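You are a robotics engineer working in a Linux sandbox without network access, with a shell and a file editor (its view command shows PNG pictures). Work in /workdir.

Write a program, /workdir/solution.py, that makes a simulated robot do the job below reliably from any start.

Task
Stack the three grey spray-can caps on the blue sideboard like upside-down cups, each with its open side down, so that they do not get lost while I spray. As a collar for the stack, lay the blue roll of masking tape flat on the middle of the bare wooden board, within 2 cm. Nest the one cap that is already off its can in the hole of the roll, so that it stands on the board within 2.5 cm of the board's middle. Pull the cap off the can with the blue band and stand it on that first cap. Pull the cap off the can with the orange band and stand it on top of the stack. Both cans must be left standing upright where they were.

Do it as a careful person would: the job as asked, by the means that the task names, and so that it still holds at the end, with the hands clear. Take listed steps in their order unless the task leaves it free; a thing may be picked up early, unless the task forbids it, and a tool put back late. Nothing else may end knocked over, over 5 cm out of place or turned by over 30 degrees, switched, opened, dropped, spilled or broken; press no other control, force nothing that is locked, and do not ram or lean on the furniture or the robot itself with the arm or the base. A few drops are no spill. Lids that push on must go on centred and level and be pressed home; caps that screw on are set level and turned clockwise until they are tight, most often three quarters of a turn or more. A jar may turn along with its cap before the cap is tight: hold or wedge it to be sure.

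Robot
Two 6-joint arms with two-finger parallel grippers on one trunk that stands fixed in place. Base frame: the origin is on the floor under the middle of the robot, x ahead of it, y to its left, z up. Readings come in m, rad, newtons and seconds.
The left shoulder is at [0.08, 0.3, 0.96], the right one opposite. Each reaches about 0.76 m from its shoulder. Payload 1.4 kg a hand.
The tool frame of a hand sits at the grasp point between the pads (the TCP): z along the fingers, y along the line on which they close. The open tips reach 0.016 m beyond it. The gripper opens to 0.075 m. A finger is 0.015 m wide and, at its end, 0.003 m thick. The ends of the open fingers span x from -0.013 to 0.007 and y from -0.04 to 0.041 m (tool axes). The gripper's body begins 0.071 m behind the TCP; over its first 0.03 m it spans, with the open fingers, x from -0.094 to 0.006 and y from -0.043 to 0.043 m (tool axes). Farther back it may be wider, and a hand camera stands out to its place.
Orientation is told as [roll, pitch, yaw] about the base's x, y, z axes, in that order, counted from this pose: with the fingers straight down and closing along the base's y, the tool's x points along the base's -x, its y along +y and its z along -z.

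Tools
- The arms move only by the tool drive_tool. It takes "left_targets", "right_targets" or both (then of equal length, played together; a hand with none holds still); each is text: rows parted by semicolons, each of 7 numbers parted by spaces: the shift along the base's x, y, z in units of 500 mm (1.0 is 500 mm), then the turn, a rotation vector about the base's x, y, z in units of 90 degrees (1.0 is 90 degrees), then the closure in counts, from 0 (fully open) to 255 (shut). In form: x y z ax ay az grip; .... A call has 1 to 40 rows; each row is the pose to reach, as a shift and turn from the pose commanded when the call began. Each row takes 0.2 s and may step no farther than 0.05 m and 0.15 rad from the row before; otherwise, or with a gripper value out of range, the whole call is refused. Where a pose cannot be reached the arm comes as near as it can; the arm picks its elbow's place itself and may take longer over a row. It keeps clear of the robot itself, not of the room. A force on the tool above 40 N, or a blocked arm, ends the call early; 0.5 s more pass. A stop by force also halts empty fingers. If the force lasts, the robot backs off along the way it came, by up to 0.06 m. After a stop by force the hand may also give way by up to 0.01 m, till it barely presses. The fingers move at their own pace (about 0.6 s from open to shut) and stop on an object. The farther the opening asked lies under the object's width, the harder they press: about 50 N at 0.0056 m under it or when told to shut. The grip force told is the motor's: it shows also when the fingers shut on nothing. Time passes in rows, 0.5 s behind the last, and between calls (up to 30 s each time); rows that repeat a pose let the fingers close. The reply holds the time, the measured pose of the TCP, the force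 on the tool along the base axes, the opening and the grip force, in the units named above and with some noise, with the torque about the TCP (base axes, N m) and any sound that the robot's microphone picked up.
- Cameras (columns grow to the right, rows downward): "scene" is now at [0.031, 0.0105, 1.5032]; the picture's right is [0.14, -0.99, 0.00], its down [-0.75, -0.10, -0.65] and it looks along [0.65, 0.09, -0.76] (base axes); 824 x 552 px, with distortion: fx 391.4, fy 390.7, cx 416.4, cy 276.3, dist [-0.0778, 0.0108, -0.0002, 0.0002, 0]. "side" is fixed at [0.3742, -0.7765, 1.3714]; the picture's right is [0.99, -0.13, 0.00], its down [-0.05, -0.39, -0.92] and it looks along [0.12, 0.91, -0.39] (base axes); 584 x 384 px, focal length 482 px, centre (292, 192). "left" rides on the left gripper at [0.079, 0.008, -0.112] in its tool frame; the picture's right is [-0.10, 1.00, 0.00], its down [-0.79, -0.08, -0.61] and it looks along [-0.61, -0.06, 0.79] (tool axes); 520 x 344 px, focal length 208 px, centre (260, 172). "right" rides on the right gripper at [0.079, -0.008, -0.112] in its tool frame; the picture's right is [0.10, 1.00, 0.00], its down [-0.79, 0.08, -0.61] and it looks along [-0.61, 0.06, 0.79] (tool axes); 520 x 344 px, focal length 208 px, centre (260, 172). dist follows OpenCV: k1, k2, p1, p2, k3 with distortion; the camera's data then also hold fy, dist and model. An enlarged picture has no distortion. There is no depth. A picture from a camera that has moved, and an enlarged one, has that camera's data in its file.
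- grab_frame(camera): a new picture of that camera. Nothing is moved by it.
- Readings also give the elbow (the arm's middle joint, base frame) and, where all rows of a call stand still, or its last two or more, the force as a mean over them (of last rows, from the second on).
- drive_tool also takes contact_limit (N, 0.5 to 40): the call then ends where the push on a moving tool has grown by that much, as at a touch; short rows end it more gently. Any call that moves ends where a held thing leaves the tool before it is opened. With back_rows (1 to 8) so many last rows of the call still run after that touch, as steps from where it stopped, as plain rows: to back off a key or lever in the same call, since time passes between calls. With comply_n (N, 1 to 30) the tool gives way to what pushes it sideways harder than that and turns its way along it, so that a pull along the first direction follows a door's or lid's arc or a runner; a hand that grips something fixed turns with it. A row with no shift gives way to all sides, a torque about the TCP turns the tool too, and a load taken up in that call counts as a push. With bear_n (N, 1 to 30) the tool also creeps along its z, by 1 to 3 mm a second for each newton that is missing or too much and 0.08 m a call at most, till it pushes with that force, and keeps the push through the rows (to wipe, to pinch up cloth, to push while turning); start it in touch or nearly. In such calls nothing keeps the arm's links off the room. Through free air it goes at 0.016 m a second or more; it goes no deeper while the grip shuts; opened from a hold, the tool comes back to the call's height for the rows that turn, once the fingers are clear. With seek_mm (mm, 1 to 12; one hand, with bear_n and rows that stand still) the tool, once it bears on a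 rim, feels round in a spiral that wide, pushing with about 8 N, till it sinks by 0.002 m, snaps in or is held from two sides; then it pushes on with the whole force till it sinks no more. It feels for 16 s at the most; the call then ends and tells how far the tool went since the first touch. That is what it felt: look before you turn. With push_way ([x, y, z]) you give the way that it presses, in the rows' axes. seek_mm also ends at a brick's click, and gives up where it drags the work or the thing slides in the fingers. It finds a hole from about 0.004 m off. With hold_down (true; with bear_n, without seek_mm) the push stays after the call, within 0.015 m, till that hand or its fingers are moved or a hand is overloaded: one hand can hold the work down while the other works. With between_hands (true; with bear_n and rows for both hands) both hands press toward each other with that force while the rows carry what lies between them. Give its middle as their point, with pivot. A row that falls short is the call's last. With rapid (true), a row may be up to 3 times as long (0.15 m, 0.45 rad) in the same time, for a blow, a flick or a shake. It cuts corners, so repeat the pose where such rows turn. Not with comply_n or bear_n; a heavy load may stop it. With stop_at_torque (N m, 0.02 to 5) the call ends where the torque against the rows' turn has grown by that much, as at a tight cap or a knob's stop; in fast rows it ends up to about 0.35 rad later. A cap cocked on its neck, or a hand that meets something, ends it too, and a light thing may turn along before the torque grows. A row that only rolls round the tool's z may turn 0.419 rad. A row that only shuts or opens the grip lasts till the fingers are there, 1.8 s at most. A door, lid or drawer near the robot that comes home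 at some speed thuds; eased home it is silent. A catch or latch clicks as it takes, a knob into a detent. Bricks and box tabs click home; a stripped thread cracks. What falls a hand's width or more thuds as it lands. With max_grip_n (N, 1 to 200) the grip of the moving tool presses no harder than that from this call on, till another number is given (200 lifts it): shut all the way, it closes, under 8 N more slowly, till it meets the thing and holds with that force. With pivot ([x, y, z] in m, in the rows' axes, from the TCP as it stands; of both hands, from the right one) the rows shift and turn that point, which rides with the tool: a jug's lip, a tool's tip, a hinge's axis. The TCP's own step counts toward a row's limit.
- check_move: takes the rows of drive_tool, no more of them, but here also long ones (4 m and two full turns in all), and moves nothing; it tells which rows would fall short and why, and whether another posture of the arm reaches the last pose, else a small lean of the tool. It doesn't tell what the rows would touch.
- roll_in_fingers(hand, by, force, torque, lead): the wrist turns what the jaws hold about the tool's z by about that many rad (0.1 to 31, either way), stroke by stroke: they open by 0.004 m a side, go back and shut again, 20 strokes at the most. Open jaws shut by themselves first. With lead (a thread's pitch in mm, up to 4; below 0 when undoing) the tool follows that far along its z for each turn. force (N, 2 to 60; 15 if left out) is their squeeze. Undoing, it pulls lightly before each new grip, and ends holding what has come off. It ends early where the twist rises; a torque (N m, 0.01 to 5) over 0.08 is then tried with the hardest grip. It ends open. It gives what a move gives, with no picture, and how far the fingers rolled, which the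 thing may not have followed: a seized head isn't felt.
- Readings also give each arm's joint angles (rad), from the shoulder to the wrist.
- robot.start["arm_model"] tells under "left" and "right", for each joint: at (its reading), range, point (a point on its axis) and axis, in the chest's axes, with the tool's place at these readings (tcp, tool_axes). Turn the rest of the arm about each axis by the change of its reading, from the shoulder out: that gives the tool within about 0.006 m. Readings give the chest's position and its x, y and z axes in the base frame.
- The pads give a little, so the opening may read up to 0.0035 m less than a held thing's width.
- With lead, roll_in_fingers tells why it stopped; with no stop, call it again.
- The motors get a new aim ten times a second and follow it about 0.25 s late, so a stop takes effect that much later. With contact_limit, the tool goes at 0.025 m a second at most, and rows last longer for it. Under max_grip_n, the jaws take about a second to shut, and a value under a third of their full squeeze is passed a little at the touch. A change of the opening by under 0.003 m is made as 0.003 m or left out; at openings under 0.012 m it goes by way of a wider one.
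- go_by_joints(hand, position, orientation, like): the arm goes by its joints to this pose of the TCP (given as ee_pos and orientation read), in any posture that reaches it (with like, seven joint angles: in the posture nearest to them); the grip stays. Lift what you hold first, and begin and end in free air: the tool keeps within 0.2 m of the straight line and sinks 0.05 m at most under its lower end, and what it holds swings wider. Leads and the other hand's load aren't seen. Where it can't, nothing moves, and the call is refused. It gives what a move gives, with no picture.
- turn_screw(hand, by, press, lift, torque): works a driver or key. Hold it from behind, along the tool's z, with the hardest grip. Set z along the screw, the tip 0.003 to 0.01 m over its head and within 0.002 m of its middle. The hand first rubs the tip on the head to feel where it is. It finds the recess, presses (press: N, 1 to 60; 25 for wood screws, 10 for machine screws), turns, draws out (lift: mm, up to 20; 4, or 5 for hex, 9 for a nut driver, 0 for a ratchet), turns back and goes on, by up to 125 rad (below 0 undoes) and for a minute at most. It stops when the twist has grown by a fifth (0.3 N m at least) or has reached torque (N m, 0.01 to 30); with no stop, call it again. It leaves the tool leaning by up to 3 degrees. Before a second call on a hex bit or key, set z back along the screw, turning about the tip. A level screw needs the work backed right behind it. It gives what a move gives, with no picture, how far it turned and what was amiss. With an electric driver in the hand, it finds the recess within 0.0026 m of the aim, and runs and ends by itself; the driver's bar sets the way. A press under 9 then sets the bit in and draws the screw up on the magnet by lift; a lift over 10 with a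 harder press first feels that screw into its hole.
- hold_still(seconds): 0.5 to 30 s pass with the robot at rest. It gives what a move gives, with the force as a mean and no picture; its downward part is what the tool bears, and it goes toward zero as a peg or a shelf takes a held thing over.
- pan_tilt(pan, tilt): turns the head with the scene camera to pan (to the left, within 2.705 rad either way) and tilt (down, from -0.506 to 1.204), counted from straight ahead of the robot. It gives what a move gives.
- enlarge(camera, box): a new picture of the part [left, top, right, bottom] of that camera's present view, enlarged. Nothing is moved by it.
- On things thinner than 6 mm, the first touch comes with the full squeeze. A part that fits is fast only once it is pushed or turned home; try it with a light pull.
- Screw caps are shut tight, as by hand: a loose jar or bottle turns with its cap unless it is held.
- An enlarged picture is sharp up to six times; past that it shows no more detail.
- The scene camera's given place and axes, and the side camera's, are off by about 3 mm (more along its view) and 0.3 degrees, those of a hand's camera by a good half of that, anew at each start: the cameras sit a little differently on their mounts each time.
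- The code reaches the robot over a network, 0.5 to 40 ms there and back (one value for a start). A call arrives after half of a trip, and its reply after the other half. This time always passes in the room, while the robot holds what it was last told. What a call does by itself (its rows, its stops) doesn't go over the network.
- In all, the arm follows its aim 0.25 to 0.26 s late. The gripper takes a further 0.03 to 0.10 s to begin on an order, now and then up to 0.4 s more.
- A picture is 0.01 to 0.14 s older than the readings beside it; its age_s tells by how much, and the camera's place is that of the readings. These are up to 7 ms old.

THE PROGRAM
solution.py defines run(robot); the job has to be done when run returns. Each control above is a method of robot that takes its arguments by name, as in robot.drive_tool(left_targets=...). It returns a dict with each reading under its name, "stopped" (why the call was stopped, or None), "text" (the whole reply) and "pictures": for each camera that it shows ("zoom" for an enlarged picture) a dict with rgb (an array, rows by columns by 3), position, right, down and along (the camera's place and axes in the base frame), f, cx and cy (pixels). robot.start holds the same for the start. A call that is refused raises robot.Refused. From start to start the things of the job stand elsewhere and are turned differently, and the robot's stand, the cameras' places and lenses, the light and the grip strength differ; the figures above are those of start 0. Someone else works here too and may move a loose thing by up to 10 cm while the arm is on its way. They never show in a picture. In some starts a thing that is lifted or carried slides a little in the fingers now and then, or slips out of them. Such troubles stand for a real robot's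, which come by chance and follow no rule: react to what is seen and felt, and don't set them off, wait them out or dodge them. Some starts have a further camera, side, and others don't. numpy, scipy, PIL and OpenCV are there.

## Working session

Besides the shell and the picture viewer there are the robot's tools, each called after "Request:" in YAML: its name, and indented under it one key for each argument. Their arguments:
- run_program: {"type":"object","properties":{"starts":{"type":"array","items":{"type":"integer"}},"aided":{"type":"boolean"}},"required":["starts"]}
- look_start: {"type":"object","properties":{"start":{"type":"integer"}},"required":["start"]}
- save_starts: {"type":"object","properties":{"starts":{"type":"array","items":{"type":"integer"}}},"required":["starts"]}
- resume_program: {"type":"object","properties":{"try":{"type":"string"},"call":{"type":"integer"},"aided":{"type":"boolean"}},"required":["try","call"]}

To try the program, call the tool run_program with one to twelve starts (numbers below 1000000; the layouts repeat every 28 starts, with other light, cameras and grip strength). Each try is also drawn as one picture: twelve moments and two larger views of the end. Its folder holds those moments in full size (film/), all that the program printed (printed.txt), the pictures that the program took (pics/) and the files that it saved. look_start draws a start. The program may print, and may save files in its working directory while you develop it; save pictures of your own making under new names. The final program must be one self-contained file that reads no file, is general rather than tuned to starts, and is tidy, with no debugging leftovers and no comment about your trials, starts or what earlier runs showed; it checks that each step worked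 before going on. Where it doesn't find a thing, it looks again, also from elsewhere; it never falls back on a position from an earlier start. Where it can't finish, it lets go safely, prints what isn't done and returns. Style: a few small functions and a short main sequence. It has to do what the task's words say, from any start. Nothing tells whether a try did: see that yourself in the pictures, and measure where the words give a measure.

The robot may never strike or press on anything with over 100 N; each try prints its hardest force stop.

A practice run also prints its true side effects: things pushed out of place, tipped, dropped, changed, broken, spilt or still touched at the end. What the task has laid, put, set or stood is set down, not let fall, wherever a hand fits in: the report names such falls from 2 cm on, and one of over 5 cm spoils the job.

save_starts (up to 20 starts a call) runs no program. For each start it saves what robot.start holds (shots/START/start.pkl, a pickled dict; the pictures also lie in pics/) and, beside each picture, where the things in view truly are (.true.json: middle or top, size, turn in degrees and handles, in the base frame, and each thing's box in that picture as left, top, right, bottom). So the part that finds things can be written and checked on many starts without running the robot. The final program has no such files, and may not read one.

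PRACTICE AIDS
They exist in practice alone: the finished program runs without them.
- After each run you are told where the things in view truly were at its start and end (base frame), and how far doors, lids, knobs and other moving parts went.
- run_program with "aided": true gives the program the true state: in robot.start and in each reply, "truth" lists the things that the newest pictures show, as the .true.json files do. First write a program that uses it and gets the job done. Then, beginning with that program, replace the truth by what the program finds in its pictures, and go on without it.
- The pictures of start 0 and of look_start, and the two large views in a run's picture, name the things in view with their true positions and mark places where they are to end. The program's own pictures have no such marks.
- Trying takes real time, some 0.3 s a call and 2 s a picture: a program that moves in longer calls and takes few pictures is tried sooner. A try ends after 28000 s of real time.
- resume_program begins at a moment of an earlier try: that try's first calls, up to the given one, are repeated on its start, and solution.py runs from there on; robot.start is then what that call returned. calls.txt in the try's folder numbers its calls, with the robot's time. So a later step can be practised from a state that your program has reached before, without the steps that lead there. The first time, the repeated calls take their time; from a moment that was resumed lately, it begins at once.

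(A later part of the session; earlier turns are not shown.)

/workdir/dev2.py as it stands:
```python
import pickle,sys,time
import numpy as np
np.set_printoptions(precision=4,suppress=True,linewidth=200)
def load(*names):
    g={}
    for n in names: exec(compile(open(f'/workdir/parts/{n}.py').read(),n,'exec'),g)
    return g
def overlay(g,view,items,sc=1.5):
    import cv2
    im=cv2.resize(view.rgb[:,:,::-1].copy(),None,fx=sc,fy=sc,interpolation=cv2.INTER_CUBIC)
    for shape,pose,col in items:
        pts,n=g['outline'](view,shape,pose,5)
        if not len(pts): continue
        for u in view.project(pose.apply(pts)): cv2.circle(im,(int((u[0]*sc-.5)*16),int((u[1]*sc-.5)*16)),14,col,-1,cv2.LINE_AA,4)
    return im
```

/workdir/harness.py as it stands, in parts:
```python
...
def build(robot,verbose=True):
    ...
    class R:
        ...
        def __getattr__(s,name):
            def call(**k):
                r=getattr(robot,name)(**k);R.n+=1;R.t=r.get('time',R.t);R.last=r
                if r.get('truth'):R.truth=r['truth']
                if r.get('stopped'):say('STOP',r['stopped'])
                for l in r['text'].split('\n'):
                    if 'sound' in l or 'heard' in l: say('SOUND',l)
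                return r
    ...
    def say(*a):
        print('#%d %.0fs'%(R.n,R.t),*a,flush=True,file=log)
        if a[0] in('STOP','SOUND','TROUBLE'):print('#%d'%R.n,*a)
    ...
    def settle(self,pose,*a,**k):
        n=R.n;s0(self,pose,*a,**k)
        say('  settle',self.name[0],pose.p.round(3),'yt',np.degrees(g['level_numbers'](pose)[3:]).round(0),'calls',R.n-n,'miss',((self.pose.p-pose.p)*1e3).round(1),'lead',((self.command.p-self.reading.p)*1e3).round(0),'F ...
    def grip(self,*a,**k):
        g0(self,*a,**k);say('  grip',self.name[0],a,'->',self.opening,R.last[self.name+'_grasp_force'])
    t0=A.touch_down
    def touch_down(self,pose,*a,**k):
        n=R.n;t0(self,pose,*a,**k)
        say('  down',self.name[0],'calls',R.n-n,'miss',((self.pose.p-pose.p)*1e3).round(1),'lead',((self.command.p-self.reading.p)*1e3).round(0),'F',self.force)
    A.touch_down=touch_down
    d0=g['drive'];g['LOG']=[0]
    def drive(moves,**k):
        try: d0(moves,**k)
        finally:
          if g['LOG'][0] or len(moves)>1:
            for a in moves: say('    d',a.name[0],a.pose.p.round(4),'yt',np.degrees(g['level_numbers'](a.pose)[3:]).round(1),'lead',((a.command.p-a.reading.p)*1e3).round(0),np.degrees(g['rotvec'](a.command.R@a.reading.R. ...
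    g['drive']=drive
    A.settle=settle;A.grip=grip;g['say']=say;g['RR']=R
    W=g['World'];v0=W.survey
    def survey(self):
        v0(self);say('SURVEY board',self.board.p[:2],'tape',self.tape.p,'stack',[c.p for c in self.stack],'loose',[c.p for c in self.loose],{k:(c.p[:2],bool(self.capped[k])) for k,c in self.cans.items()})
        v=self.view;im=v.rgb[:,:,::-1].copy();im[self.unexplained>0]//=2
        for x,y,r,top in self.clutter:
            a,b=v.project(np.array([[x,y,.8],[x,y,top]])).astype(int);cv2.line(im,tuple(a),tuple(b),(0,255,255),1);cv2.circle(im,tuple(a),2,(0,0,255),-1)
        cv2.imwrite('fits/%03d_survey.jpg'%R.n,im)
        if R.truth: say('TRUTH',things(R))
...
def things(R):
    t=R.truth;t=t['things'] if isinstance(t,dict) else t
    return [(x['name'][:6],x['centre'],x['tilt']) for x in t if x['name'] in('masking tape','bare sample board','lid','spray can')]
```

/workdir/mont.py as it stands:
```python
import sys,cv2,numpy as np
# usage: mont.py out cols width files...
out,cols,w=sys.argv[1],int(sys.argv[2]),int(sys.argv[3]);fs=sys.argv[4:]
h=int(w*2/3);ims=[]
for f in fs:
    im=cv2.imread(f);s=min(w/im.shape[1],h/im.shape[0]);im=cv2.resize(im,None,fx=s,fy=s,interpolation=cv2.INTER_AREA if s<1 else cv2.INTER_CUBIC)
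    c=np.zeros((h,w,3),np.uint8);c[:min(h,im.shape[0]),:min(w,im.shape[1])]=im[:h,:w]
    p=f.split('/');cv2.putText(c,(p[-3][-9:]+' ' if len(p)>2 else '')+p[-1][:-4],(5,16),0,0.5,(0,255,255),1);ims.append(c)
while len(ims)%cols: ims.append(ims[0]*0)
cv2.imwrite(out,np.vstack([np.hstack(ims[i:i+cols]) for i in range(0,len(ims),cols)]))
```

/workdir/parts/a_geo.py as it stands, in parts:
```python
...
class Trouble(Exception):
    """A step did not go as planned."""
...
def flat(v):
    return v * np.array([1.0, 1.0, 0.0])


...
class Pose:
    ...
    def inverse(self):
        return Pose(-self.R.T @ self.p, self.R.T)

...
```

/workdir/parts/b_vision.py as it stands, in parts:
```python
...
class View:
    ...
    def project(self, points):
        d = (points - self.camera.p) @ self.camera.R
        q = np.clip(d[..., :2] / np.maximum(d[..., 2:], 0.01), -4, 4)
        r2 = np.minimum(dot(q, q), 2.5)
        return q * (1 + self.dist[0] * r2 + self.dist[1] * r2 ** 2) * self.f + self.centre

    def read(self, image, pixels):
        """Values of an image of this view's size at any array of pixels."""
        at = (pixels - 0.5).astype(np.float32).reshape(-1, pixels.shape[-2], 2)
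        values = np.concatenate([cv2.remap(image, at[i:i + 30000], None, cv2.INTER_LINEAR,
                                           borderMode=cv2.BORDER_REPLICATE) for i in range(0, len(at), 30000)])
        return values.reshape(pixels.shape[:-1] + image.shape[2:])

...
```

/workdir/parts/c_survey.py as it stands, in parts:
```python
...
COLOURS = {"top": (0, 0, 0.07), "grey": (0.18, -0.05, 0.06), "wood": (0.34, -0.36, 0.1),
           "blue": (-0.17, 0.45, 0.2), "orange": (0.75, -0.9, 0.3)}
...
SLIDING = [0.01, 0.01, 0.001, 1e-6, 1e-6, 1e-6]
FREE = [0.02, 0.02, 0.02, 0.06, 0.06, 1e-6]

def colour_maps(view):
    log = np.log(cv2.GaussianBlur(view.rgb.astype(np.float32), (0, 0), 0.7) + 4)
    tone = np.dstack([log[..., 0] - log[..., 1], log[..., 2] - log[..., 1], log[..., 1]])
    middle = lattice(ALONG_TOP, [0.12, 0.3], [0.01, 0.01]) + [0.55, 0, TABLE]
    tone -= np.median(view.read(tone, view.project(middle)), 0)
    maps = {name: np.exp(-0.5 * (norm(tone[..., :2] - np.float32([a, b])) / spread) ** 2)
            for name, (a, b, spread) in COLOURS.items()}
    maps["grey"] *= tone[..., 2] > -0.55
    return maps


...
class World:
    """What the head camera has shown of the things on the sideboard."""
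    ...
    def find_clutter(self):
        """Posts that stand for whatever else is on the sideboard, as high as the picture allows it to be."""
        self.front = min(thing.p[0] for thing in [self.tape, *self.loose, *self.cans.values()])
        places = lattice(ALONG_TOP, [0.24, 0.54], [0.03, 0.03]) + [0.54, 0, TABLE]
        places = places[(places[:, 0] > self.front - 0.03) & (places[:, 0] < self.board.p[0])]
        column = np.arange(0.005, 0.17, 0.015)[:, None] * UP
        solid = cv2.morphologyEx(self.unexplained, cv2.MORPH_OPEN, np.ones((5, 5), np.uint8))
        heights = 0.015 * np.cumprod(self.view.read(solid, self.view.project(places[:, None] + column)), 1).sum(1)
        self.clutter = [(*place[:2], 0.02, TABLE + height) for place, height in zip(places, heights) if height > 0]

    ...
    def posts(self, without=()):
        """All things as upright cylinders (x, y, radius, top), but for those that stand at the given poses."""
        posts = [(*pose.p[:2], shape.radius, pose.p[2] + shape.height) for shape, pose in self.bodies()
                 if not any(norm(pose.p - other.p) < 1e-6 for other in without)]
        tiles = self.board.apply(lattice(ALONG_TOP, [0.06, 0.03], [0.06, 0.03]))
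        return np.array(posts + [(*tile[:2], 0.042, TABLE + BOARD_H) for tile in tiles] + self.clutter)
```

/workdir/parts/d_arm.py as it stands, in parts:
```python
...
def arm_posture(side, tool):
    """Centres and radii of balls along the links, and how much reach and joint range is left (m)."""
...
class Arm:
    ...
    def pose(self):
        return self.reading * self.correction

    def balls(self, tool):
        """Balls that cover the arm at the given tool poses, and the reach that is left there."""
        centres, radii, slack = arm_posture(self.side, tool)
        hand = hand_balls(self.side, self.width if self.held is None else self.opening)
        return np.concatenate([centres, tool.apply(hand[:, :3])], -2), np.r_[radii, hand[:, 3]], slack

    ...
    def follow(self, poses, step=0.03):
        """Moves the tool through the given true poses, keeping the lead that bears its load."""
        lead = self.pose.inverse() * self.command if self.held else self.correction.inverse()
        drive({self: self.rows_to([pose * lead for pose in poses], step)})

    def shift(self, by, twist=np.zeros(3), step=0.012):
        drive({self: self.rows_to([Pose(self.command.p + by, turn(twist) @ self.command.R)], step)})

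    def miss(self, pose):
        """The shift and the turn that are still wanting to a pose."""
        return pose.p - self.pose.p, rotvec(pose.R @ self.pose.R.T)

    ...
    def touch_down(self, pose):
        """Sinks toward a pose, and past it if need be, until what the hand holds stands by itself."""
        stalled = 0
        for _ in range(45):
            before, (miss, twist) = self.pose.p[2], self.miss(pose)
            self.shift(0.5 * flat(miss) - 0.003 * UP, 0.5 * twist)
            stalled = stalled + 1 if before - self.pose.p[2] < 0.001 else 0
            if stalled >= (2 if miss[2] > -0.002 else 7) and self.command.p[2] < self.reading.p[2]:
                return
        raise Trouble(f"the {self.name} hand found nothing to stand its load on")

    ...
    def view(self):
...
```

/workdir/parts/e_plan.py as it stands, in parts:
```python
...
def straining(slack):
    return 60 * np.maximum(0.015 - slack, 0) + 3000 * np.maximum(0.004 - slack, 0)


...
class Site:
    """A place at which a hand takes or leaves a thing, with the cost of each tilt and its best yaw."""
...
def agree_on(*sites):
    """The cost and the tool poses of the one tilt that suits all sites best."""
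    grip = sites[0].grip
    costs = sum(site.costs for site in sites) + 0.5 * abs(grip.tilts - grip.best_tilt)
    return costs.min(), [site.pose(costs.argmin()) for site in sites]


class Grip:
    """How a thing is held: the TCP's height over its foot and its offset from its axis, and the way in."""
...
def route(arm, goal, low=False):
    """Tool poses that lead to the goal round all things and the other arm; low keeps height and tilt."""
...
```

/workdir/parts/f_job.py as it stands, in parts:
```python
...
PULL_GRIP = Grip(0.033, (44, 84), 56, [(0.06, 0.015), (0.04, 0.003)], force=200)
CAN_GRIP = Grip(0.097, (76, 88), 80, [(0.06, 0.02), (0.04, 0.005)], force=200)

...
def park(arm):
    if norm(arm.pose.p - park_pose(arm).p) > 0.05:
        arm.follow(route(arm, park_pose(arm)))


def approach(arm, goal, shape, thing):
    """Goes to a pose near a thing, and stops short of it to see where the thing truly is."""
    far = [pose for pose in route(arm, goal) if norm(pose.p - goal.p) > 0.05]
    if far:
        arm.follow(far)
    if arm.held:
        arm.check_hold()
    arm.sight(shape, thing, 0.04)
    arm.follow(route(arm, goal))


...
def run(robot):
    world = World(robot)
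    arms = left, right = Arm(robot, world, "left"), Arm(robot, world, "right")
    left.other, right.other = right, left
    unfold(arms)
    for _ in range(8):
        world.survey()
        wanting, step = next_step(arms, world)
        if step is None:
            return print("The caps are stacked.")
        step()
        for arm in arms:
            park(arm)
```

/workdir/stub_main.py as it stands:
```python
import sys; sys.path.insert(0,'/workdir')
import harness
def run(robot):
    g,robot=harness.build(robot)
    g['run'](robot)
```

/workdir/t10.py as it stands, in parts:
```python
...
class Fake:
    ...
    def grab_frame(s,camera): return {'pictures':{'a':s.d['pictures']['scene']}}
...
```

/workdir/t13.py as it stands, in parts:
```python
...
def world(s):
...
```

View /tmp/m.png

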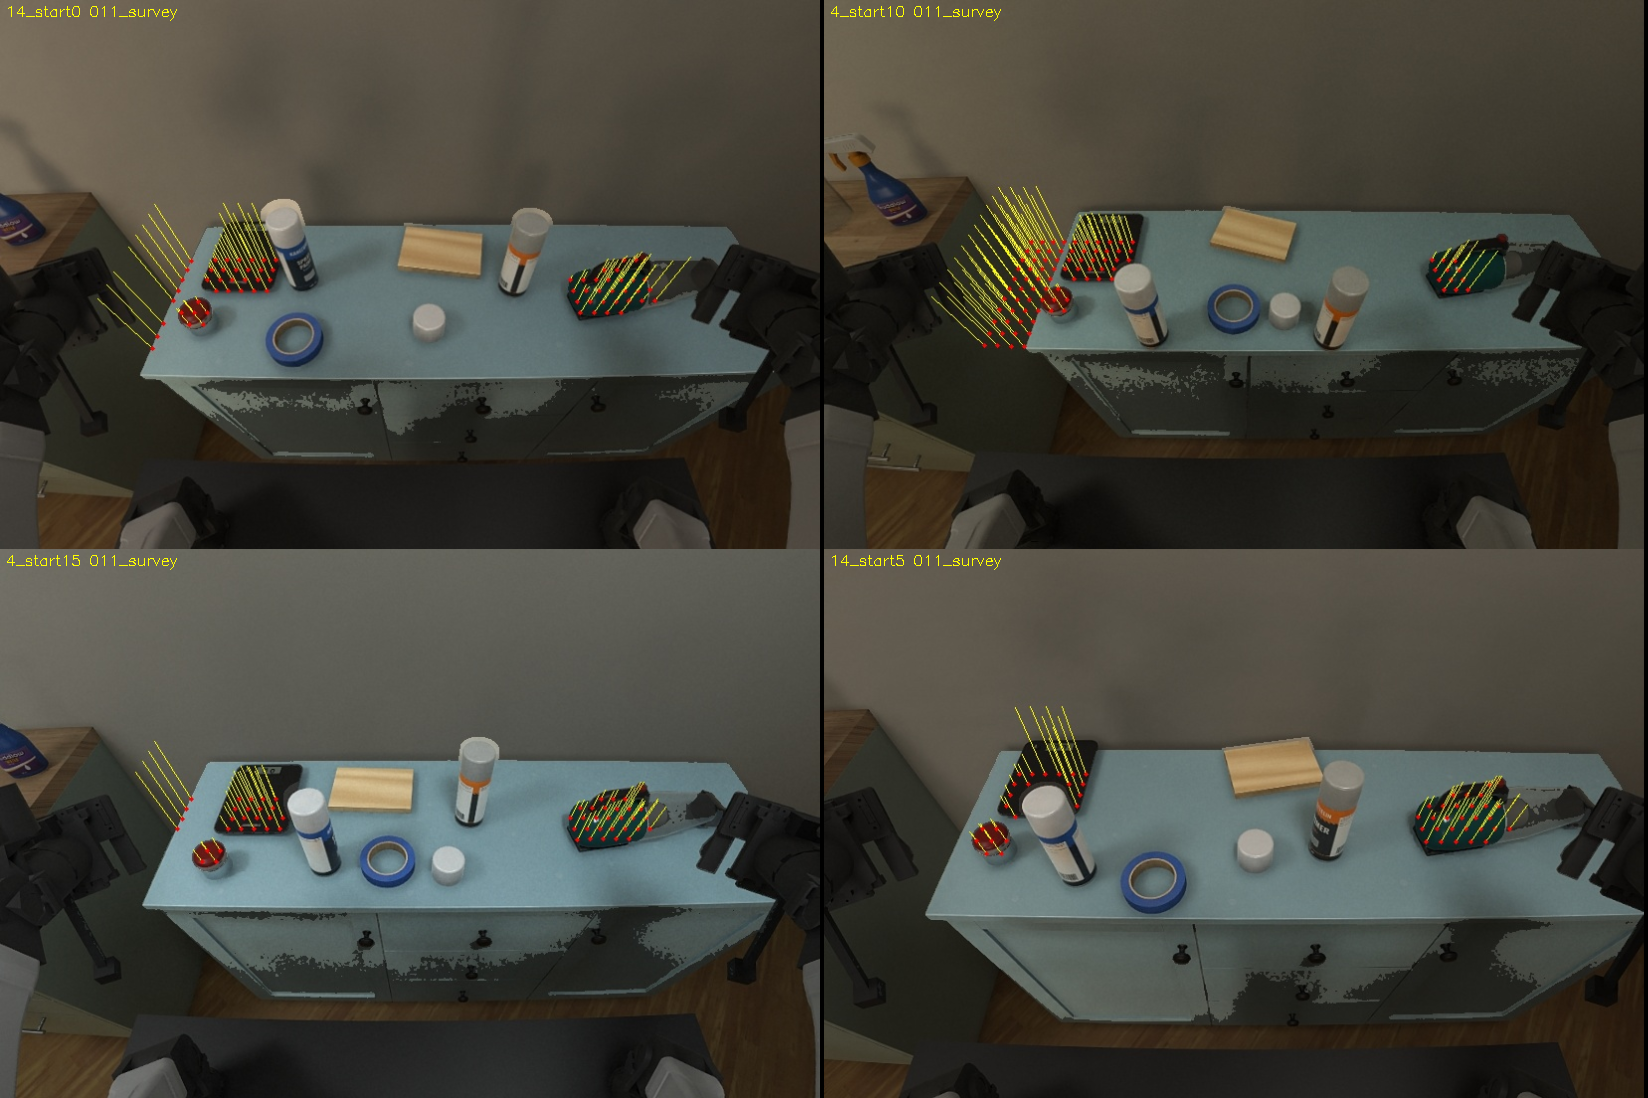

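```bash
cd /workdir && python3 - <<'E'
p='parts/c_survey.py';s=open(p).read()
s=s.replace('''    maps["grey"] *= tone[..., 2] > -0.55
''','''    maps["grey"] *= tone[..., 2] > -0.55
    maps["vivid"] = np.float32(abs(tone[..., 0] - COLOURS["grey"][0]) > 0.45)
''')
a=s.index('        heights = 0.015 * np.cumprod');b=s.index('        self.clutter = [(')
s=s[:a]+'''        pixels = self.view.project(places[:, None] + column)
        filled = np.cumprod(self.view.read(solid, pixels), 1)
        vivid = (filled * self.view.read(self.maps["vivid"], pixels)).max(1) > 0.5
        heights = np.where(vivid, 0.015 * filled.sum(1), 0.02 * filled[:, 0])
'''+s[b:]
s=s.replace('''"""Posts that stand for whatever else is on the sideboard, as high as the picture allows it to be."""''','''"""Posts for whatever else is there: coloured things as high as the picture allows, plain patches flat."""''')
s=s.replace("FREE = [0.02, 0.02, 0.02, 0.06, 0.06, 1e-6]","FREE = [0.02, 0.02, 0.02, 0.06, 0.06, 0.06]")
open(p,'w').write(s)

p='parts/d_arm.py';s=open(p).read()
s=s.replace("arm_posture(self.side, tool)\n","arm_posture(self.side, tool * self.correction.inverse())\n")
a=s.index('        stalled = 0\n');b=s.index('        raise Trouble(f"the {self.name} hand found nothing')
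s=s[:a]+'''        stalled, start = 0, self.pose.p[2]
        for _ in range(45):
            before, (miss, twist) = self.pose.p[2], self.miss(pose)
            self.shift(0.5 * flat(miss) - 0.003 * UP, 0.5 * twist)
            stalled = stalled + 1 if before - self.pose.p[2] < 0.001 else 0
            near = -miss[2] < (0.005 if start - before > 0.003 else 0.001)
            if stalled >= (2 if near else 6) and self.command.p[2] < self.reading.p[2]:
                return
'''+s[b:]
open(p,'w').write(s)

p='parts/e_plan.py';s=open(p).read()
s=s.replace("return 60 * np.maximum(0.015 - slack, 0) + 3000 * np.maximum(0.004 - slack, 0)","return 15 * np.maximum(0.04 - slack, 0) + 100 * np.maximum(0.02 - slack, 0) + 2000 * np.maximum(0.009 - slack, 0)")
open(p,'w').write(s)

p='parts/f_job.py';s=open(p).read()
s=s.replace('''def approach(arm''','''def take_bearings(arm):
    """Learns how far the hand truly is from its reading by a close look at the roll."""
    _, (tool,) = agree_on(Site(arm, HOVER, arm.world.tape.p, arm.world.posts()))
    arm.follow(route(arm, tool))
    arm.sight(TAPE, arm.world.tape, 0.04)
    park(arm)


def approach(arm''')
s=s.replace('''CAN_GRIP = ''','''HOVER = Grip(0.12, (40, 60), 50, [], back=0.05)
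CAN_GRIP = ''')
s=s.replace('''    for _ in range(8):
        world.survey()
''','''    world.survey()
    for arm in arms:
        take_bearings(arm)
    for _ in range(8):
        world.survey()
''')
open(p,'w').write(s)
p='harness.py';s=open(p).read()
s=s.replace("    A.touch_down=touch_down\n","""    A.touch_down=touch_down
    si0=A.sight
    def sight(self,*a,**k):
        r=si0(self,*a,**k)
        if len(a)>2 and a[2]>0.03: say('  corr',self.name[0],(self.correction.p*1e3).round(),np.degrees(g['rotvec'](self.correction.R)).round(1))
        return r
    A.sight=sight
""").replace("'calls',R.n-n,'miss',((self.pose.p-pose.p)*1e3).round(1),'lead',((self.command.p-self.reading.p)*1e3).round(0),'F',self.force)\n    def grip","'calls',R.n-n,'miss',((self.pose.p-pose.p)*1e3).round(1),'lead',((self.command.p-self.reading.p)*1e3).round(0),'slack %d'%(self.balls(pose)[2]*1e3))\n    def grip")
s=s.replace("                    if 'sound' in l","                    if 'out of reach' in l or 'short' in l: say('SHORT',l[:150])\n                    if 'sound' in l")
open(p,'w').write(s)
E
cp stub_main.py solution.py
```

```text
(no output)
```

Request:
run_program:
  starts: [0]
  aided: true

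```text
start 0: the program crashed; ended at 291 s after 312 calls; force stops 0; side effects: spray paint/cap is still touched; picture: runs/015_start0/film.png
truly, at the start (base frame, m): masking tape middle [0.41, 0.242, 0.812], turned -73.0 degrees; bare sample board middle [0.649, -0.065, 0.809], turned -98.0 degrees; lid middle [0.44, -0.03, 0.826], turned 90.0 degrees; spray can middle [0.568, 0.252, 0.889], turned -36.0 degrees; lid middle [0.568, 0.252, 0.973], turned -36.0 degrees; spray can middle [0.551, -0.222, 0.889], turned 77.0 degrees; lid middle [0.551, -0.222, 0.973], turned 77.0 degrees; dial middle [0.45, 0.45, 0.848], turned to 0.0 degrees (shut 0.0, open 355.0); kitchen timer middle [0.45, 0.45, 0.817], turned 90.0 degrees; kitchen scale middle [0.64, 0.4, 0.809], turned 90.0 degrees; hand vacuum middle [0.52, -0.521, 0.876], turned 100.0 degrees; top sideboard drawer middle [0.474, -0.15, 0.63], slid to 0.0 (shut 0.0, open 0.308)
truly, at the end (base frame, m): masking tape middle [0.656, -0.064, 0.83], turned -112.0 degrees; bare sample board middle [0.649, -0.065, 0.809], turned -98.0 degrees; lid middle [0.653, -0.068, 0.843], turned 77.0 degrees; spray can middle [0.572, 0.251, 0.889], turned -35.0 degrees; lid middle [0.656, -0.066, 0.895], turned 178.0 degrees; spray can middle [0.551, -0.222, 0.889], turned 77.0 degrees; lid middle [0.551, -0.222, 0.973], turned 77.0 degrees; dial middle [0.45, 0.45, 0.848], turned to 0.0 degrees (shut 0.0, open 355.0); kitchen timer middle [0.45, 0.45, 0.817], turned 90.0 degrees; top sideboard drawer middle [0.474, -0.15, 0.63], slid to 0.0 (shut 0.0, open 0.308); hand vacuum power button middle [0.506, -0.442, 0.952], slid to -0.0 (shut 0.0, open 0.002); kitchen scale middle [0.64, 0.4,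 0.809], turned 90.0 degrees; hand vacuum middle [0.52, -0.521, 0.876], turned 100.0 degrees
truly, parts that move: dial turns from 0 (shut) to 355 (open) degrees: 0 at the start, 0 to 0 on the way, 0 at the end; top sideboard drawer slides from 0 (shut) to 308 (open) mm: 0 at the start, 0 to 0 on the way, 0 at the end; hand vacuum power button slides from 0 (shut) to 2 (open) mm: -0 at the start, -0 to -0 on the way, -0 at the end; kitchen scale tare button slides from 0 (shut) to 2 (open) mm: -0 at the start, -0 to -0 on the way, -0 at the end; left sideboard door turns from 0 (shut) to 108 (open) degrees: 0 at the start, 0 to 0 on the way, 0 at the end
#228 SOUND heard: pop
Traceback (most recent call last):
  File "solution.py", line 5, in run
    g['run'](robot)
    ~~~~~~~~^^^^^^^
  File "/workdir/parts/f_job.py", line 274, in run
    step()
    ~~~~^^
  File "/workdir/parts/f_job.py", line 257, in <lambda>
    return f"the can with the {name} band still has its cap", lambda: uncap(arms, world, name)
                                                                      ~~~~~^^^^^^^^^^^^^^^^^^^
  File "/workdir/harness.py", line 37, in w
    say('>',name,*[getattr(x,'name',x) for x in a if isinstance(x,(str,g['Arm']))]);return f(*a,**k)
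                                                                                           ~^^^^^^^^
  File "/workdir/parts/f_job.py", line 244, in uncap
    stack_cap(puller, put)
    ~~~~~~~~~^^^^^^^^^^^^^
  File "/workdir/harness.py", line 37, in w
    say('>',name,*[getattr(x,'name',x) for x in a if isinstance(x,(str,g['Arm']))]);return f(*a,**k)
                                                                                           ~^^^^^^^^
  File "/workdir/parts/f_job.py", line 147, in stack_cap
    arm.sight(base, under, 0.006)
    ~~~~~~~~~^^^^^^^^^^^^^^^^^^^^
  File "/workdir/harness.py", line 54, in sight
    r=si0(self,*a,**k)
  File "/workdir/parts/d_arm.py", line 176, in sight
    raise Trouble(f"the {self.name} hand does not see the thing where it was")
Trouble: the right hand does not see the thing where it was
```

```bash
cd /workdir && grep -v "fit.*scene" runs/015_start0/log.txt | cut -c1-150 | grep -vE "settle|TRUTH" | sed -n '/stack_cap/,$p' | awk 'NR<30 || NR>48'; f=runs/015_start0/fits; python3 mont.py /tmp/m.png 2 780 $(ls $f/*.jpg | tail -4)
```

```text
#93 113s > stack_cap right
#95 116s   fit held hand [ 0.5849 -0.0467  0.8989] d [ 0.2  0.1 -0.3] tilt 0.3 q 0.93
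#96 116s   fit TAPE hand [ 0.6565 -0.0679  0.8161] d [ 0.6 -4.  -1.9] tilt 0.5 q 1.00
#96 116s   corr r [-6.  4. -7.] [ 0.4 -2.6 -0.7]
#98 119s   fit held hand [ 0.6252 -0.0753  0.8667] d [-0.2  0.   0.3] tilt 0.1 q 0.92
#99 119s   fit TAPE hand [ 0.6568 -0.0622  0.819 ] d [0.9 1.7 1. ] tilt 0.5 q 1.00
#105 123s   fit held hand [ 0.6576 -0.063   0.8598] d [0.5 0.6 0.1] tilt 0.5 q 0.90
#106 123s   fit TAPE hand [ 0.6539 -0.0584  0.8188] d [-2.   5.5  0.8] tilt 0.2 q 1.00
#108 124s   fit held hand [ 0.6574 -0.0627  0.859 ] d [-0.4 -0.2  0.1] tilt 0.0 q 0.91
#109 124s   fit TAPE hand [ 0.6557 -0.0644  0.8183] d [-0.2 -0.5  0.3] tilt 0.0 q 1.00
#111 125s   fit held hand [ 0.6551 -0.0634  0.853 ] d [-0.2 -0.2 -0.5] tilt 0.5 q 0.90
#112 125s   fit TAPE hand [ 0.6564 -0.0645  0.818 ] d [ 0.5 -0.6 -0. ] tilt 0.0 q 1.00
#114 126s   fit held hand [ 0.6556 -0.0636  0.852 ] d [-0.1  0.3 -0. ] tilt 0.1 q 0.90
#115 126s   fit TAPE hand [ 0.6556 -0.0637  0.818 ] d [-0.3  0.2 -0. ] tilt 0.0 q 1.00
#117 127s   fit held hand [ 0.6555 -0.064   0.8504] d [-0.1 -0.4  0.5] tilt 0.0 q 0.90
#118 127s   fit TAPE hand [ 0.6563 -0.0652  0.8177] d [ 0.4 -1.3 -0.3] tilt 0.0 q 1.00
#120 128s   fit held hand [ 0.6552 -0.0629  0.8488] d [ 0.2 -0.2 -0.5] tilt 0.2 q 0.90
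#121 128s   fit TAPE hand [ 0.6564 -0.0645  0.8182] d [ 0.5 -0.6  0.2] tilt 0.0 q 0.99
#123 128s   fit held hand [ 0.655  -0.0633  0.8482] d [-0.   0.2  0.4] tilt 0.1 q 0.90
#124 128s   fit TAPE hand [ 0.6559 -0.0644  0.8179] d [ 0.1 -0.5 -0.1] tilt 0.1 q 0.99
#126 129s   fit held hand [ 0.6563 -0.0637  0.8482] d [-0.3 -0.1 -0.1] tilt 0.0 q 0.90
#127 129s   fit TAPE hand [ 0.6558 -0.0639  0.8173] d [-0.1  0.1 -0.7] tilt 0.1 q 1.00
#129 130s   fit held hand [ 0.6578 -0.0633  0.8494] d [ 0.5  0.3 -0. ] tilt 0.1 q 0.90
#130 130s   fit TAPE hand [ 0.656  -0.0638  0.818 ] d [ 0.1  0.1 -0. ] tilt 0.1 q 1.00
#132 131s   fit held hand [ 0.6567 -0.0642  0.847 ] d [-0.2 -0.5 -0.1] tilt 0.2 q 0.89
#133 131s   fit TAPE hand [ 0.656  -0.0642  0.8175] d [ 0.1 -0.3 -0.5] tilt 0.1 q 0.99
#135 132s   fit held hand [ 0.6551 -0.0628  0.8444] d [-0.   0.1 -0.1] tilt 0.3 q 0.90
#136 132s   fit TAPE hand [ 0.6558 -0.063   0.8185] d [-0.1  0.9  0.5] tilt 0.1 q 0.99
#149 142s   down r calls 13 miss [ 1.9  1.1 -1. ] lead [ -5.  -2. -17.] F [-5.2 -1.6  2.1]
#179 188s > set_down left
#198 202s   down l calls 17 miss [  1.7  -1.4 -13.7] lead [ 2. -1. -1.] F [-3.   1.1  4.4]
#198 202s > take right
#200 209s   fit CAP hand [0.4142 0.0194 0.9473] d [ -0.2 -17.7  -0.1] tilt 0.7 q 0.89
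#200 209s   corr r [-16.   0.   6.] [-0.2 -1.9  0.1]
#202 212s   fit CAP hand [0.4068 0.0344 0.9515] d [-7.6 -2.6  4.1] tilt 2.7 q 0.89
#205 214s   fit CAP hand [0.4154 0.037  0.9483] d [ 1.  -0.1  0.9] tilt 0.8 q 0.93
#210 218s   fit CAP hand [0.4151 0.0376 0.9497] d [0.7 0.5 2.3] tilt 2.2 q 0.87
#213 219s   fit CAP hand [0.4133 0.0379 0.9469] d [-1.1  0.8 -0.5] tilt 2.3 q 0.83
#214 221s   grip r (0, 200) -> 0.0651 50.1
#215 221s   fit held hand [0.4153 0.0365 0.9476] d [ 0.9 -0.6  0.2] tilt 0.4 q 0.82
#215 221s > pull_apart left right
#216 222s     d l [0.415  0.0365 0.9011] yt [-66.6  80.4] lead [ 1.  0. -4.] [ 0.9 -0.7 -0.3] F [-2.4  2.6  4.5] 0.0647
#216 222s     d r [0.4167 0.038  0.9817] yt [104.1  53.2] lead [-1.  0.  2.] [-0. -0. -0.] F [-6.8 -2.4 -3.4] 0.0651
#217 222s     d l [0.4154 0.036  0.9009] yt [-66.8  80.6] lead [-0.  1. -7.] [ 1.2 -0.5 -0.2] F [-2.4  0.7  2.6] 0.0647
#217 222s     d r [0.4167 0.0377 0.9819] yt [104.2  52.8] lead [-1.  1.  7.] [ 0.5  0.2 -0.1] F [-6.4 -2.3 -4.9] 0.0651
#218 223s     d l [0.4156 0.0361 0.9008] yt [-66.5  80.7] lead [ -1.   2. -10.] [ 1.7 -0.5 -0.5] F [-1.5  1.2  2. ] 0.0647
#218 223s     d r [0.4177 0.0371 0.9821] yt [104.2  52.5] lead [-3.  2. 12.] [ 1.1  0.1 -0.1] F [ 3.9  0.7 -2.3] 0.0651
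#219 224s     d l [0.4155 0.0355 0.9008] yt [-66.5  80.7] lead [ -1.   3. -13.] [ 2.  -0.4 -0.6] F [1.9 0.  4. ] 0.0647
#219 224s     d r [0.4171 0.0379 0.9821] yt [104.2  52.4] lead [-3.  2. 17.] [ 1.7  0.2 -0.2] F [-0.2  0.3 -4.6] 0.0651
#220 224s     d l [0.4158 0.0353 0.9006] yt [-66.7  80.8] lead [ -2.   4. -16.] [ 2.4 -0.2 -0.5] F [-2.7  1.9  2.6] 0.0647
#220 224s     d r [0.4177 0.0374 0.9822] yt [104.1  52.4] lead [-4.  2. 21.] [ 2.2  0.2 -0.2] F [-2.9 -1.8 -5. ] 0.0651
#221 225s     d l [0.4165 0.0359 0.9002] yt [-66.8  80.8] lead [ -4.   4. -18.] [ 2.9 -0.1 -0.5] F [-3.4 -0.5  4. ] 0.0647
#221 225s     d r [0.4178 0.037  0.9826] yt [104.   52.4] lead [-5.  3. 26.] [ 2.7  0.3 -0.2] F [-2.1 -0.6 -7.6] 0.0651
#222 226s     d l [0.417  0.0359 0.9015] yt [-66.8  81.2] lead [ -5.   5. -23.] [ 3.5  0.4 -0.5] F [-0.1  0.3  5.4] 0.0647
#222 226s     d r [0.4186 0.0355 0.9842] yt [104.   52.1] lead [-7.  5. 29.] [ 3.4  0.7 -0.2] F [ 5.6  1.7 -5.4] 0.0651
#223 226s     d l [0.4168 0.0351 0.9012] yt [-66.8  81.1] lead [ -7.   7. -25.] [ 3.9  0.7 -0.5] F [-0.1  0.3  5.1] 0.0647
#223 226s     d r [0.418  0.0367 0.9841] yt [104.2  52.1] lead [-8.  6. 35.] [ 4.1  0.9 -0.4] F [-3.3 -2.2 -9. ] 0.0651
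#224 227s     d l [0.417  0.0353 0.9012] yt [-66.8  81.2] lead [ -8.   8. -28.] [ 4.4  1.  -0.5] F [-1.   0.   7.3] 0.0647
#224 227s     d r [0.4178 0.0368 0.9843] yt [104.3  52. ] lead [-9.  6. 39.] [ 4.8  1.1 -0.5] F [ -3.4  -1.7 -11.5] 0.0651
#225 228s     d l [0.417  0.0353 0.901 ] yt [-66.9  81.1] lead [ -9.   9. -31.] [ 4.9  1.3 -0.4] F [-2.4  0.9  7.8] 0.0647
#225 228s     d r [0.4183 0.0362 0.9846] yt [104.2  52.1] lead [-10.   8.  44.] [ 5.4  1.3 -0.5] F [ -1.3  -1.2 -10.7] 0.0651
#226 229s     d l [0.4169 0.0353 0.901 ] yt [-66.9  81.1] lead [-11.  10. -34.] [ 5.3  1.6 -0.4] F [ 0.2 -0.7  8.3] 0.0647
#226 229s     d r [0.4178 0.0366 0.9846] yt [104.2  52. ] lead [-11.   8.  49.] [ 6.1  1.5 -0.6] F [ -2.7  -1.4 -12.2] 0.0651
#227 229s     d l [0.4169 0.0353 0.9008] yt [-66.9  81.1] lead [-12.  11. -37.] [ 5.7  1.9 -0.3] F [-0.8 -0.1  8.2] 0.0647
#227 229s     d r [0.4175 0.0367 0.9847] yt [104.2  52. ] lead [-12.   9.  54.] [ 6.8  1.7 -0.7] F [ -1.9  -2.2 -12.9] 0.0651
#228 230s SOUND heard: pop
#228 230s     d l [0.4145 0.0338 0.8995] yt [-68.2  81.3] lead [-11.  13. -39.] [5.6 4.2 1.2] F [-3.   1.7  8.7] 0.0647
#228 230s     d r [0.4102 0.04   1.0313] yt [102.8  57.1] lead [-5.  6. 14.] [2.6 0.6 0.6] F [-3.4 -1.4 -2.7] 0.0651
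#229 231s     d l [0.4158 0.0348 0.9012] yt [-67.8  80.9] lead [-0.  2. -1.] [0.7 0.9 0.9] F [ 0.5  0.4 -3.5] 0.0647
#229 231s     d r [0.4146 0.0373 1.0425] yt [103.9  53.6] lead [ 1.  1. -1.] [-0.1 -0.3  0.2] F [-7.5 -2.8 -4.1] 0.0651
#230 231s   fit held hand [0.4137 0.0353 1.0088] d [-0.3 -0.2  0.1] tilt 3.2 q 0.94
#231 233s > return_can left blue
#231 233s > carry_can left blue
#237 237s   fit BARE_CAN hand [0.416 0.035 0.814] d [-0.8  0.6  6.6] tilt 0.2 q 0.90
#239 245s   fit BARE_CAN hand [0.5578 0.2639 0.8248] d [-0.5  0.3 -0.1] tilt 0.3 q 0.88
#239 245s > set_down left
#260 260s   down l calls 20 miss [  2.4   1.1 -12.3] lead [ 1. -1. -2.] F [-0.3 -0.5  1.6]
#260 260s > let_go left
#261 261s   grip l (0.075,) -> 0.0749 0.0
#262 264s > park left
#263 268s > stack_cap right
#265 274s   fit held hand [ 0.5867 -0.0667  0.9225] d [0.6 0.4 0.1] tilt 0.6 q 0.94
#266 274s   fit CAP hand [ 0.6741 -0.0618  0.811 ] d [15.4  2.6 -7. ] tilt 1.3 q 0.83
#266 274s   corr r [-10.   1.  -8.] [ 0.2 -1.  -0.5]
#268 276s   fit held hand [ 0.6338 -0.0717  0.8961] d [-0.1  0.1  0.1] tilt 0.1 q 0.95
#269 276s   fit CAP hand [ 0.6589 -0.0615  0.8215] d [0.3 2.8 3.5] tilt 0.3 q 0.60
#272 279s   fit held hand [ 0.6592 -0.0639  0.8853] d [ 0.3 -0.2 -0.2] tilt 0.1 q 0.92
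#273 279s   fit CAP hand [ 0.6582 -0.0634  0.8187] d [-0.4  1.   0.7] tilt 0.2 q 0.85
#275 280s   fit held hand [ 0.6597 -0.0648  0.8843] d [0.  0.1 0.2] tilt 0.2 q 0.92
#276 280s   fit CAP hand [ 0.6581 -0.0642  0.8183] d [-0.5  0.2  0.3] tilt 0.8 q 0.80
#278 280s   fit held hand [ 0.6581 -0.0646  0.8783] d [-0.2  0.1 -0.1] tilt 0.2 q 0.92
#279 280s   fit CAP hand [ 0.6581 -0.0647  0.8179] d [-0.6 -0.4 -0.1] tilt 1.4 q 0.67
#281 282s   fit held hand [ 0.6587 -0.0639  0.875 ] d [-0.2 -0.3  0. ] tilt 0.1 q 0.92
#282 282s   fit CAP hand [ 0.6583 -0.0645  0.8174] d [-0.3 -0.1 -0.6] tilt 0.2 q 0.65
#284 282s   fit held hand [ 0.6592 -0.0637  0.874 ] d [0.  0.2 0. ] tilt 0.0 q 0.92
#285 282s   fit CAP hand [ 0.6585 -0.0649  0.8173] d [-0.2 -0.5 -0.7] tilt 0.7 q 0.62
#287 283s   fit held hand [ 0.6589 -0.0634  0.8724] d [ 0.7 -0.3 -0. ] tilt 0.1 q 0.91
#288 283s   fit CAP hand [ 0.6583 -0.0643  0.8172] d [-0.3  0.  -0.8] tilt 0.6 q 0.59
#290 284s   fit held hand [ 0.6612 -0.063   0.8733] d [-0.5  0.2 -0. ] tilt 0.1 q 0.91
#291 284s   fit CAP hand [ 0.6587 -0.0643  0.8188] d [0.1 0.1 0.8] tilt 0.1 q 0.63
#293 285s   fit held hand [ 0.6605 -0.0636  0.8727] d [0.  0.  0.1] tilt 0.1 q 0.92
#294 285s   fit CAP hand [ 0.6587 -0.0646  0.8185] d [ 0.1 -0.3  0.5] tilt 0.5 q 0.60
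#296 286s   fit held hand [ 0.6616 -0.0624  0.8715] d [ 0.   0.2 -0. ] tilt 0.2 q 0.94
#297 286s   fit CAP hand [ 0.6581 -0.064   0.8181] d [-0.5  0.3  0.1] tilt 0.8 q 0.59
#299 287s   fit held hand [ 0.6611 -0.0631  0.8712] d [ 0.1 -0.2 -0.1] tilt 0.2 q 0.91
#300 287s   fit CAP hand [ 0.6584 -0.0644  0.8166] d [-0.2 -0.1 -1.4] tilt 0.2 q 0.62
#302 288s   fit held hand [ 0.6613 -0.0636  0.8725] d [-0.1  0.1  0.1] tilt 0.1 q 0.92
#303 288s   fit CAP hand [ 0.6587 -0.0651  0.8216] d [ 0.  -0.7  3.6] tilt 0.6 q 0.61
#305 289s   fit held hand [ 0.6597 -0.0638  0.8696] d [-0.1 -0.3  0.2] tilt 0.1 q 0.93
#306 289s   fit CAP hand [ 0.6574 -0.0646  0.8149] d [-1.3 -0.3 -3.1] tilt 0.9 q 0.55
#308 290s   fit held hand [ 0.6603 -0.0635  0.8725] d [-0.1  0.3 -0.3] tilt 0.1 q 0.94
#309 290s   fit CAP hand [ 0.6575 -0.0648  0.8183] d [-1.1 -0.5  0.3] tilt 0.2 q 0.56
#311 291s   fit held hand [ 0.658  -0.0645  0.872 ] d [ 0.1 -0.  -0.1] tilt 0.0 q 0.92
#312 291s   fit CAP hand [ 0.6553 -0.0661  0.8247] d [-3.4 -1.8  6.7] tilt 0.8 q 0.49
```

View /tmp/m.png

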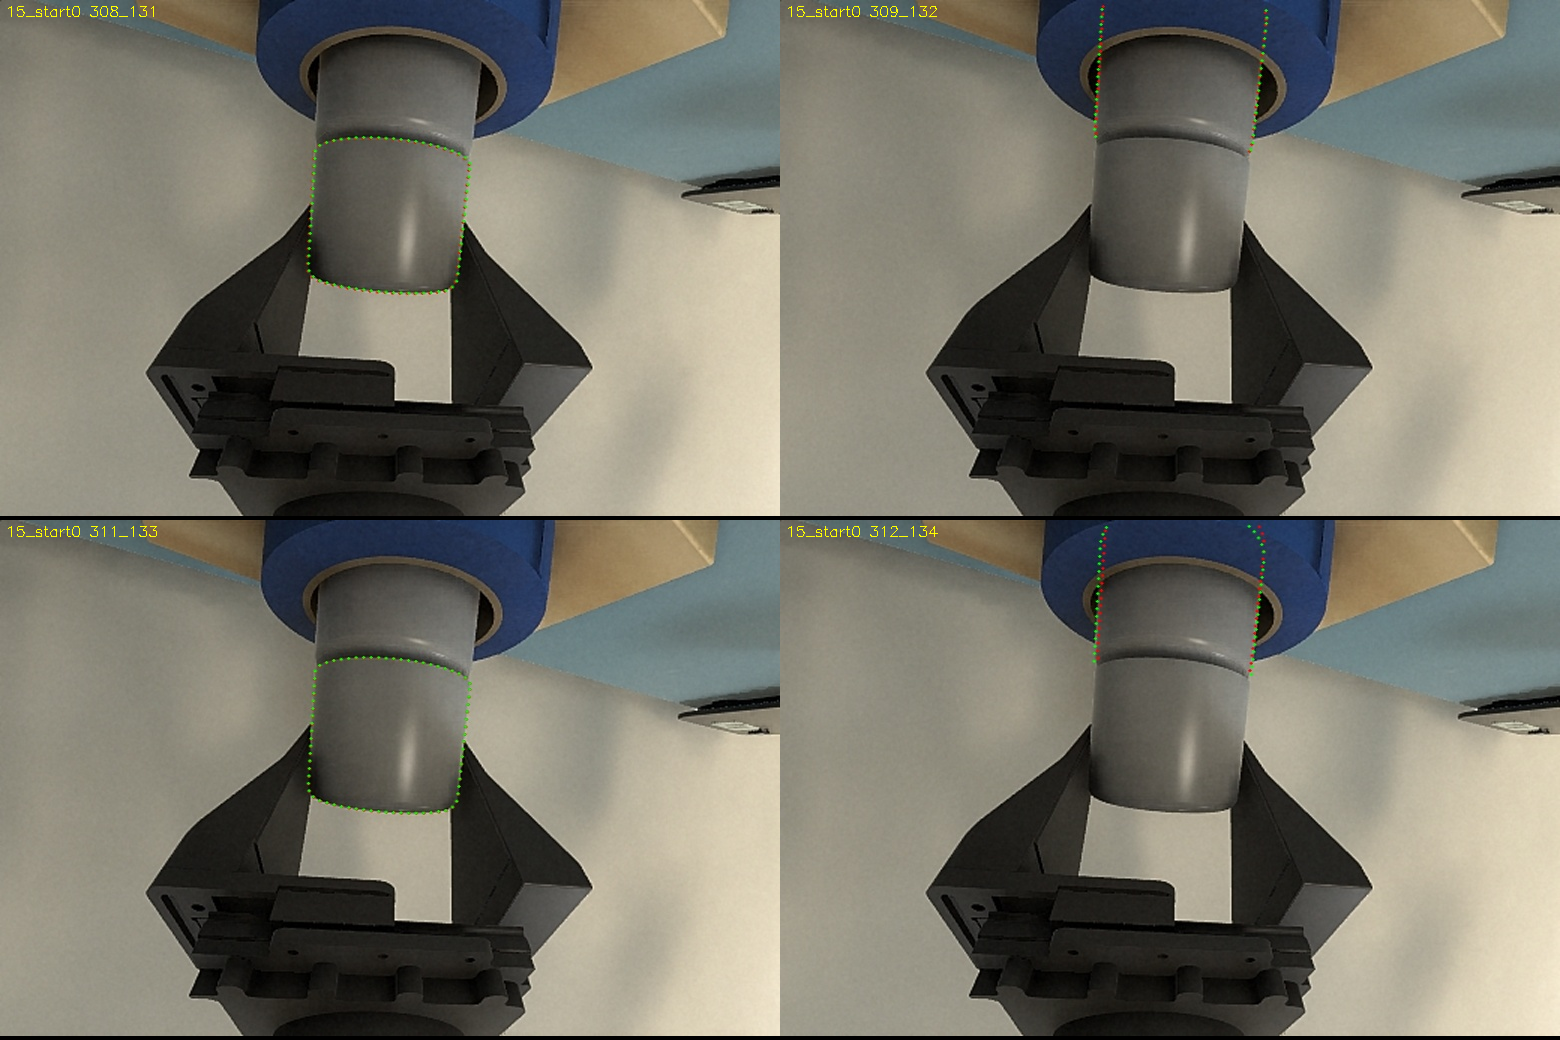

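```bash
cd /workdir && cat > solution.py <<'E'
import sys; sys.path.insert(0,'/workdir')
import harness
def run(robot):
    g,robot=harness.build(robot);globals().update(g)
    w=World(robot);b,a=Arm(robot,w,'left'),Arm(robot,w,'right');a.other,b.other=b,a
    a.width=0;a.held=CAP
    def lids():
        robot.grab_frame(camera='right');L=sorted([t for t in harness.things(RR) if t[0]=='lid' and t[1][0]>.62],key=lambda t:t[1][2])
        return (np.subtract(L[1][1],L[0][1])*1e3).round(),L[1][2],L[0][1]
    side=a.pose.R[:,1]
    for off in (0,2,4,6,8,11):
        for k in range(3):
            d=lids()[0]/1e3
            a.settle(a.pose+(off*1e-3*side+(CAP_H+0.008)*UP-d),0.001)
        d=lids()[0]/1e3
        a.touch_down(a.pose+(off*1e-3*side+CAP_H*UP-d))
        l0=lids();a.grip(OPEN);l1=lids();robot.hold_still(seconds=2);print(off,l0,l1,lids())
        a.grip(0,15);print(a.opening)
        a.settle(a.pose+0.012*UP,0.003)
E
```

```text
(no output)
```

Request:
resume_program:
  try: "runs/015_start0"
  call: 274
  aided: true

```text
start 0: the program ran to its end; ended at 412 s after 197 calls; force stops 0; side effects: spray paint/cap is still touched; picture: runs/016_start0/film.png
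truly, at the start (base frame, m): masking tape middle [0.41, 0.242, 0.812], turned -73.0 degrees; bare sample board middle [0.649, -0.065, 0.809], turned -98.0 degrees; lid middle [0.44, -0.03, 0.826], turned 90.0 degrees; spray can middle [0.568, 0.252, 0.889], turned -36.0 degrees; lid middle [0.568, 0.252, 0.973], turned -36.0 degrees; spray can middle [0.551, -0.222, 0.889], turned 77.0 degrees; lid middle [0.551, -0.222, 0.973], turned 77.0 degrees; dial middle [0.45, 0.45, 0.848], turned to 0.0 degrees (shut 0.0, open 355.0); kitchen timer middle [0.45, 0.45, 0.817], turned 90.0 degrees; kitchen scale middle [0.64, 0.4, 0.809], turned 90.0 degrees; hand vacuum middle [0.52, -0.521, 0.876], turned 100.0 degrees; top sideboard drawer middle [0.474, -0.15, 0.63], slid to 0.0 (shut 0.0, open 0.308)
truly, at the end (base frame, m): masking tape middle [0.656, -0.064, 0.83], turned -112.0 degrees; bare sample board middle [0.649, -0.065, 0.809], turned -98.0 degrees; lid middle [0.66, -0.064, 0.844], turned 77.0 degrees; spray can middle [0.572, 0.251, 0.889], turned -35.0 degrees; lid middle [0.66, -0.054, 0.904], turned 176.0 degrees; spray can middle [0.551, -0.222, 0.889], turned 77.0 degrees; lid middle [0.551, -0.222, 0.973], turned 77.0 degrees; dial middle [0.45, 0.45, 0.848], turned to 0.0 degrees (shut 0.0, open 355.0); kitchen timer middle [0.45, 0.45, 0.817], turned 90.0 degrees; top sideboard drawer middle [0.474, -0.15, 0.63], slid to 0.0 (shut 0.0, open 0.308); hand vacuum power button middle [0.506, -0.442, 0.952], slid to -0.0 (shut 0.0, open 0.002); kitchen scale middle [0.64, 0.4, 0.809], turned 90.0 degrees
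truly, parts that move: dial turns from 0 (shut) to 355 (open) degrees: 0 at the start, 0 to 0 on the way, 0 at the end; top sideboard drawer slides from 0 (shut) to 308 (open) mm: 0 at the start, 0 to 0 on the way, 0 at the end; left sideboard door turns from 0 (shut) to 108 (open) degrees: 0 at the start, 0 to 0 on the way, 0 at the end; hand vacuum power button slides from 0 (shut) to 2 (open) mm: -0 at the start, -0 to -0 on the way, -0 at the end
0 (array([ 0.,  0., 51.]), 1, [0.66, -0.064, 0.844]) (array([ 1.,  0., 51.]), 0, [0.66, -0.064, 0.844]) (array([ 1.,  0., 51.]), 0, [0.66, -0.064, 0.844])
0.062
2 (array([-1.,  3., 51.]), 0, [0.661, -0.064, 0.844]) (array([-1.,  3., 51.]), 0, [0.661, -0.064, 0.844]) (array([-1.,  3., 51.]), 0, [0.661, -0.064, 0.844])
0.0616
4 (array([-1.,  4., 51.]), 0, [0.66, -0.065, 0.844]) (array([-1.,  4., 51.]), 0, [0.66, -0.065, 0.844]) (array([-1.,  4., 51.]), 0, [0.66, -0.065, 0.844])
0.0616
6 (array([-1.,  6., 51.]), 0, [0.661, -0.065, 0.844]) (array([-1.,  6., 51.]), 0, [0.661, -0.065, 0.844]) (array([-1.,  6., 51.]), 0, [0.661, -0.065, 0.844])
0.0612
8 (array([-2.,  7., 52.]), 0, [0.66, -0.065, 0.843]) (array([-2.,  7., 51.]), 0, [0.66, -0.065, 0.844]) (array([-2.,  7., 51.]), 0, [0.66, -0.065, 0.844])
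0.0624
11 (array([-2., 11., 51.]), 0, [0.661, -0.065, 0.844]) (array([-1., 14., 51.]), 8, [0.661, -0.065, 0.844]) (array([-1., 14., 51.]), 7, [0.661, -0.065, 0.844])
0.0624
```

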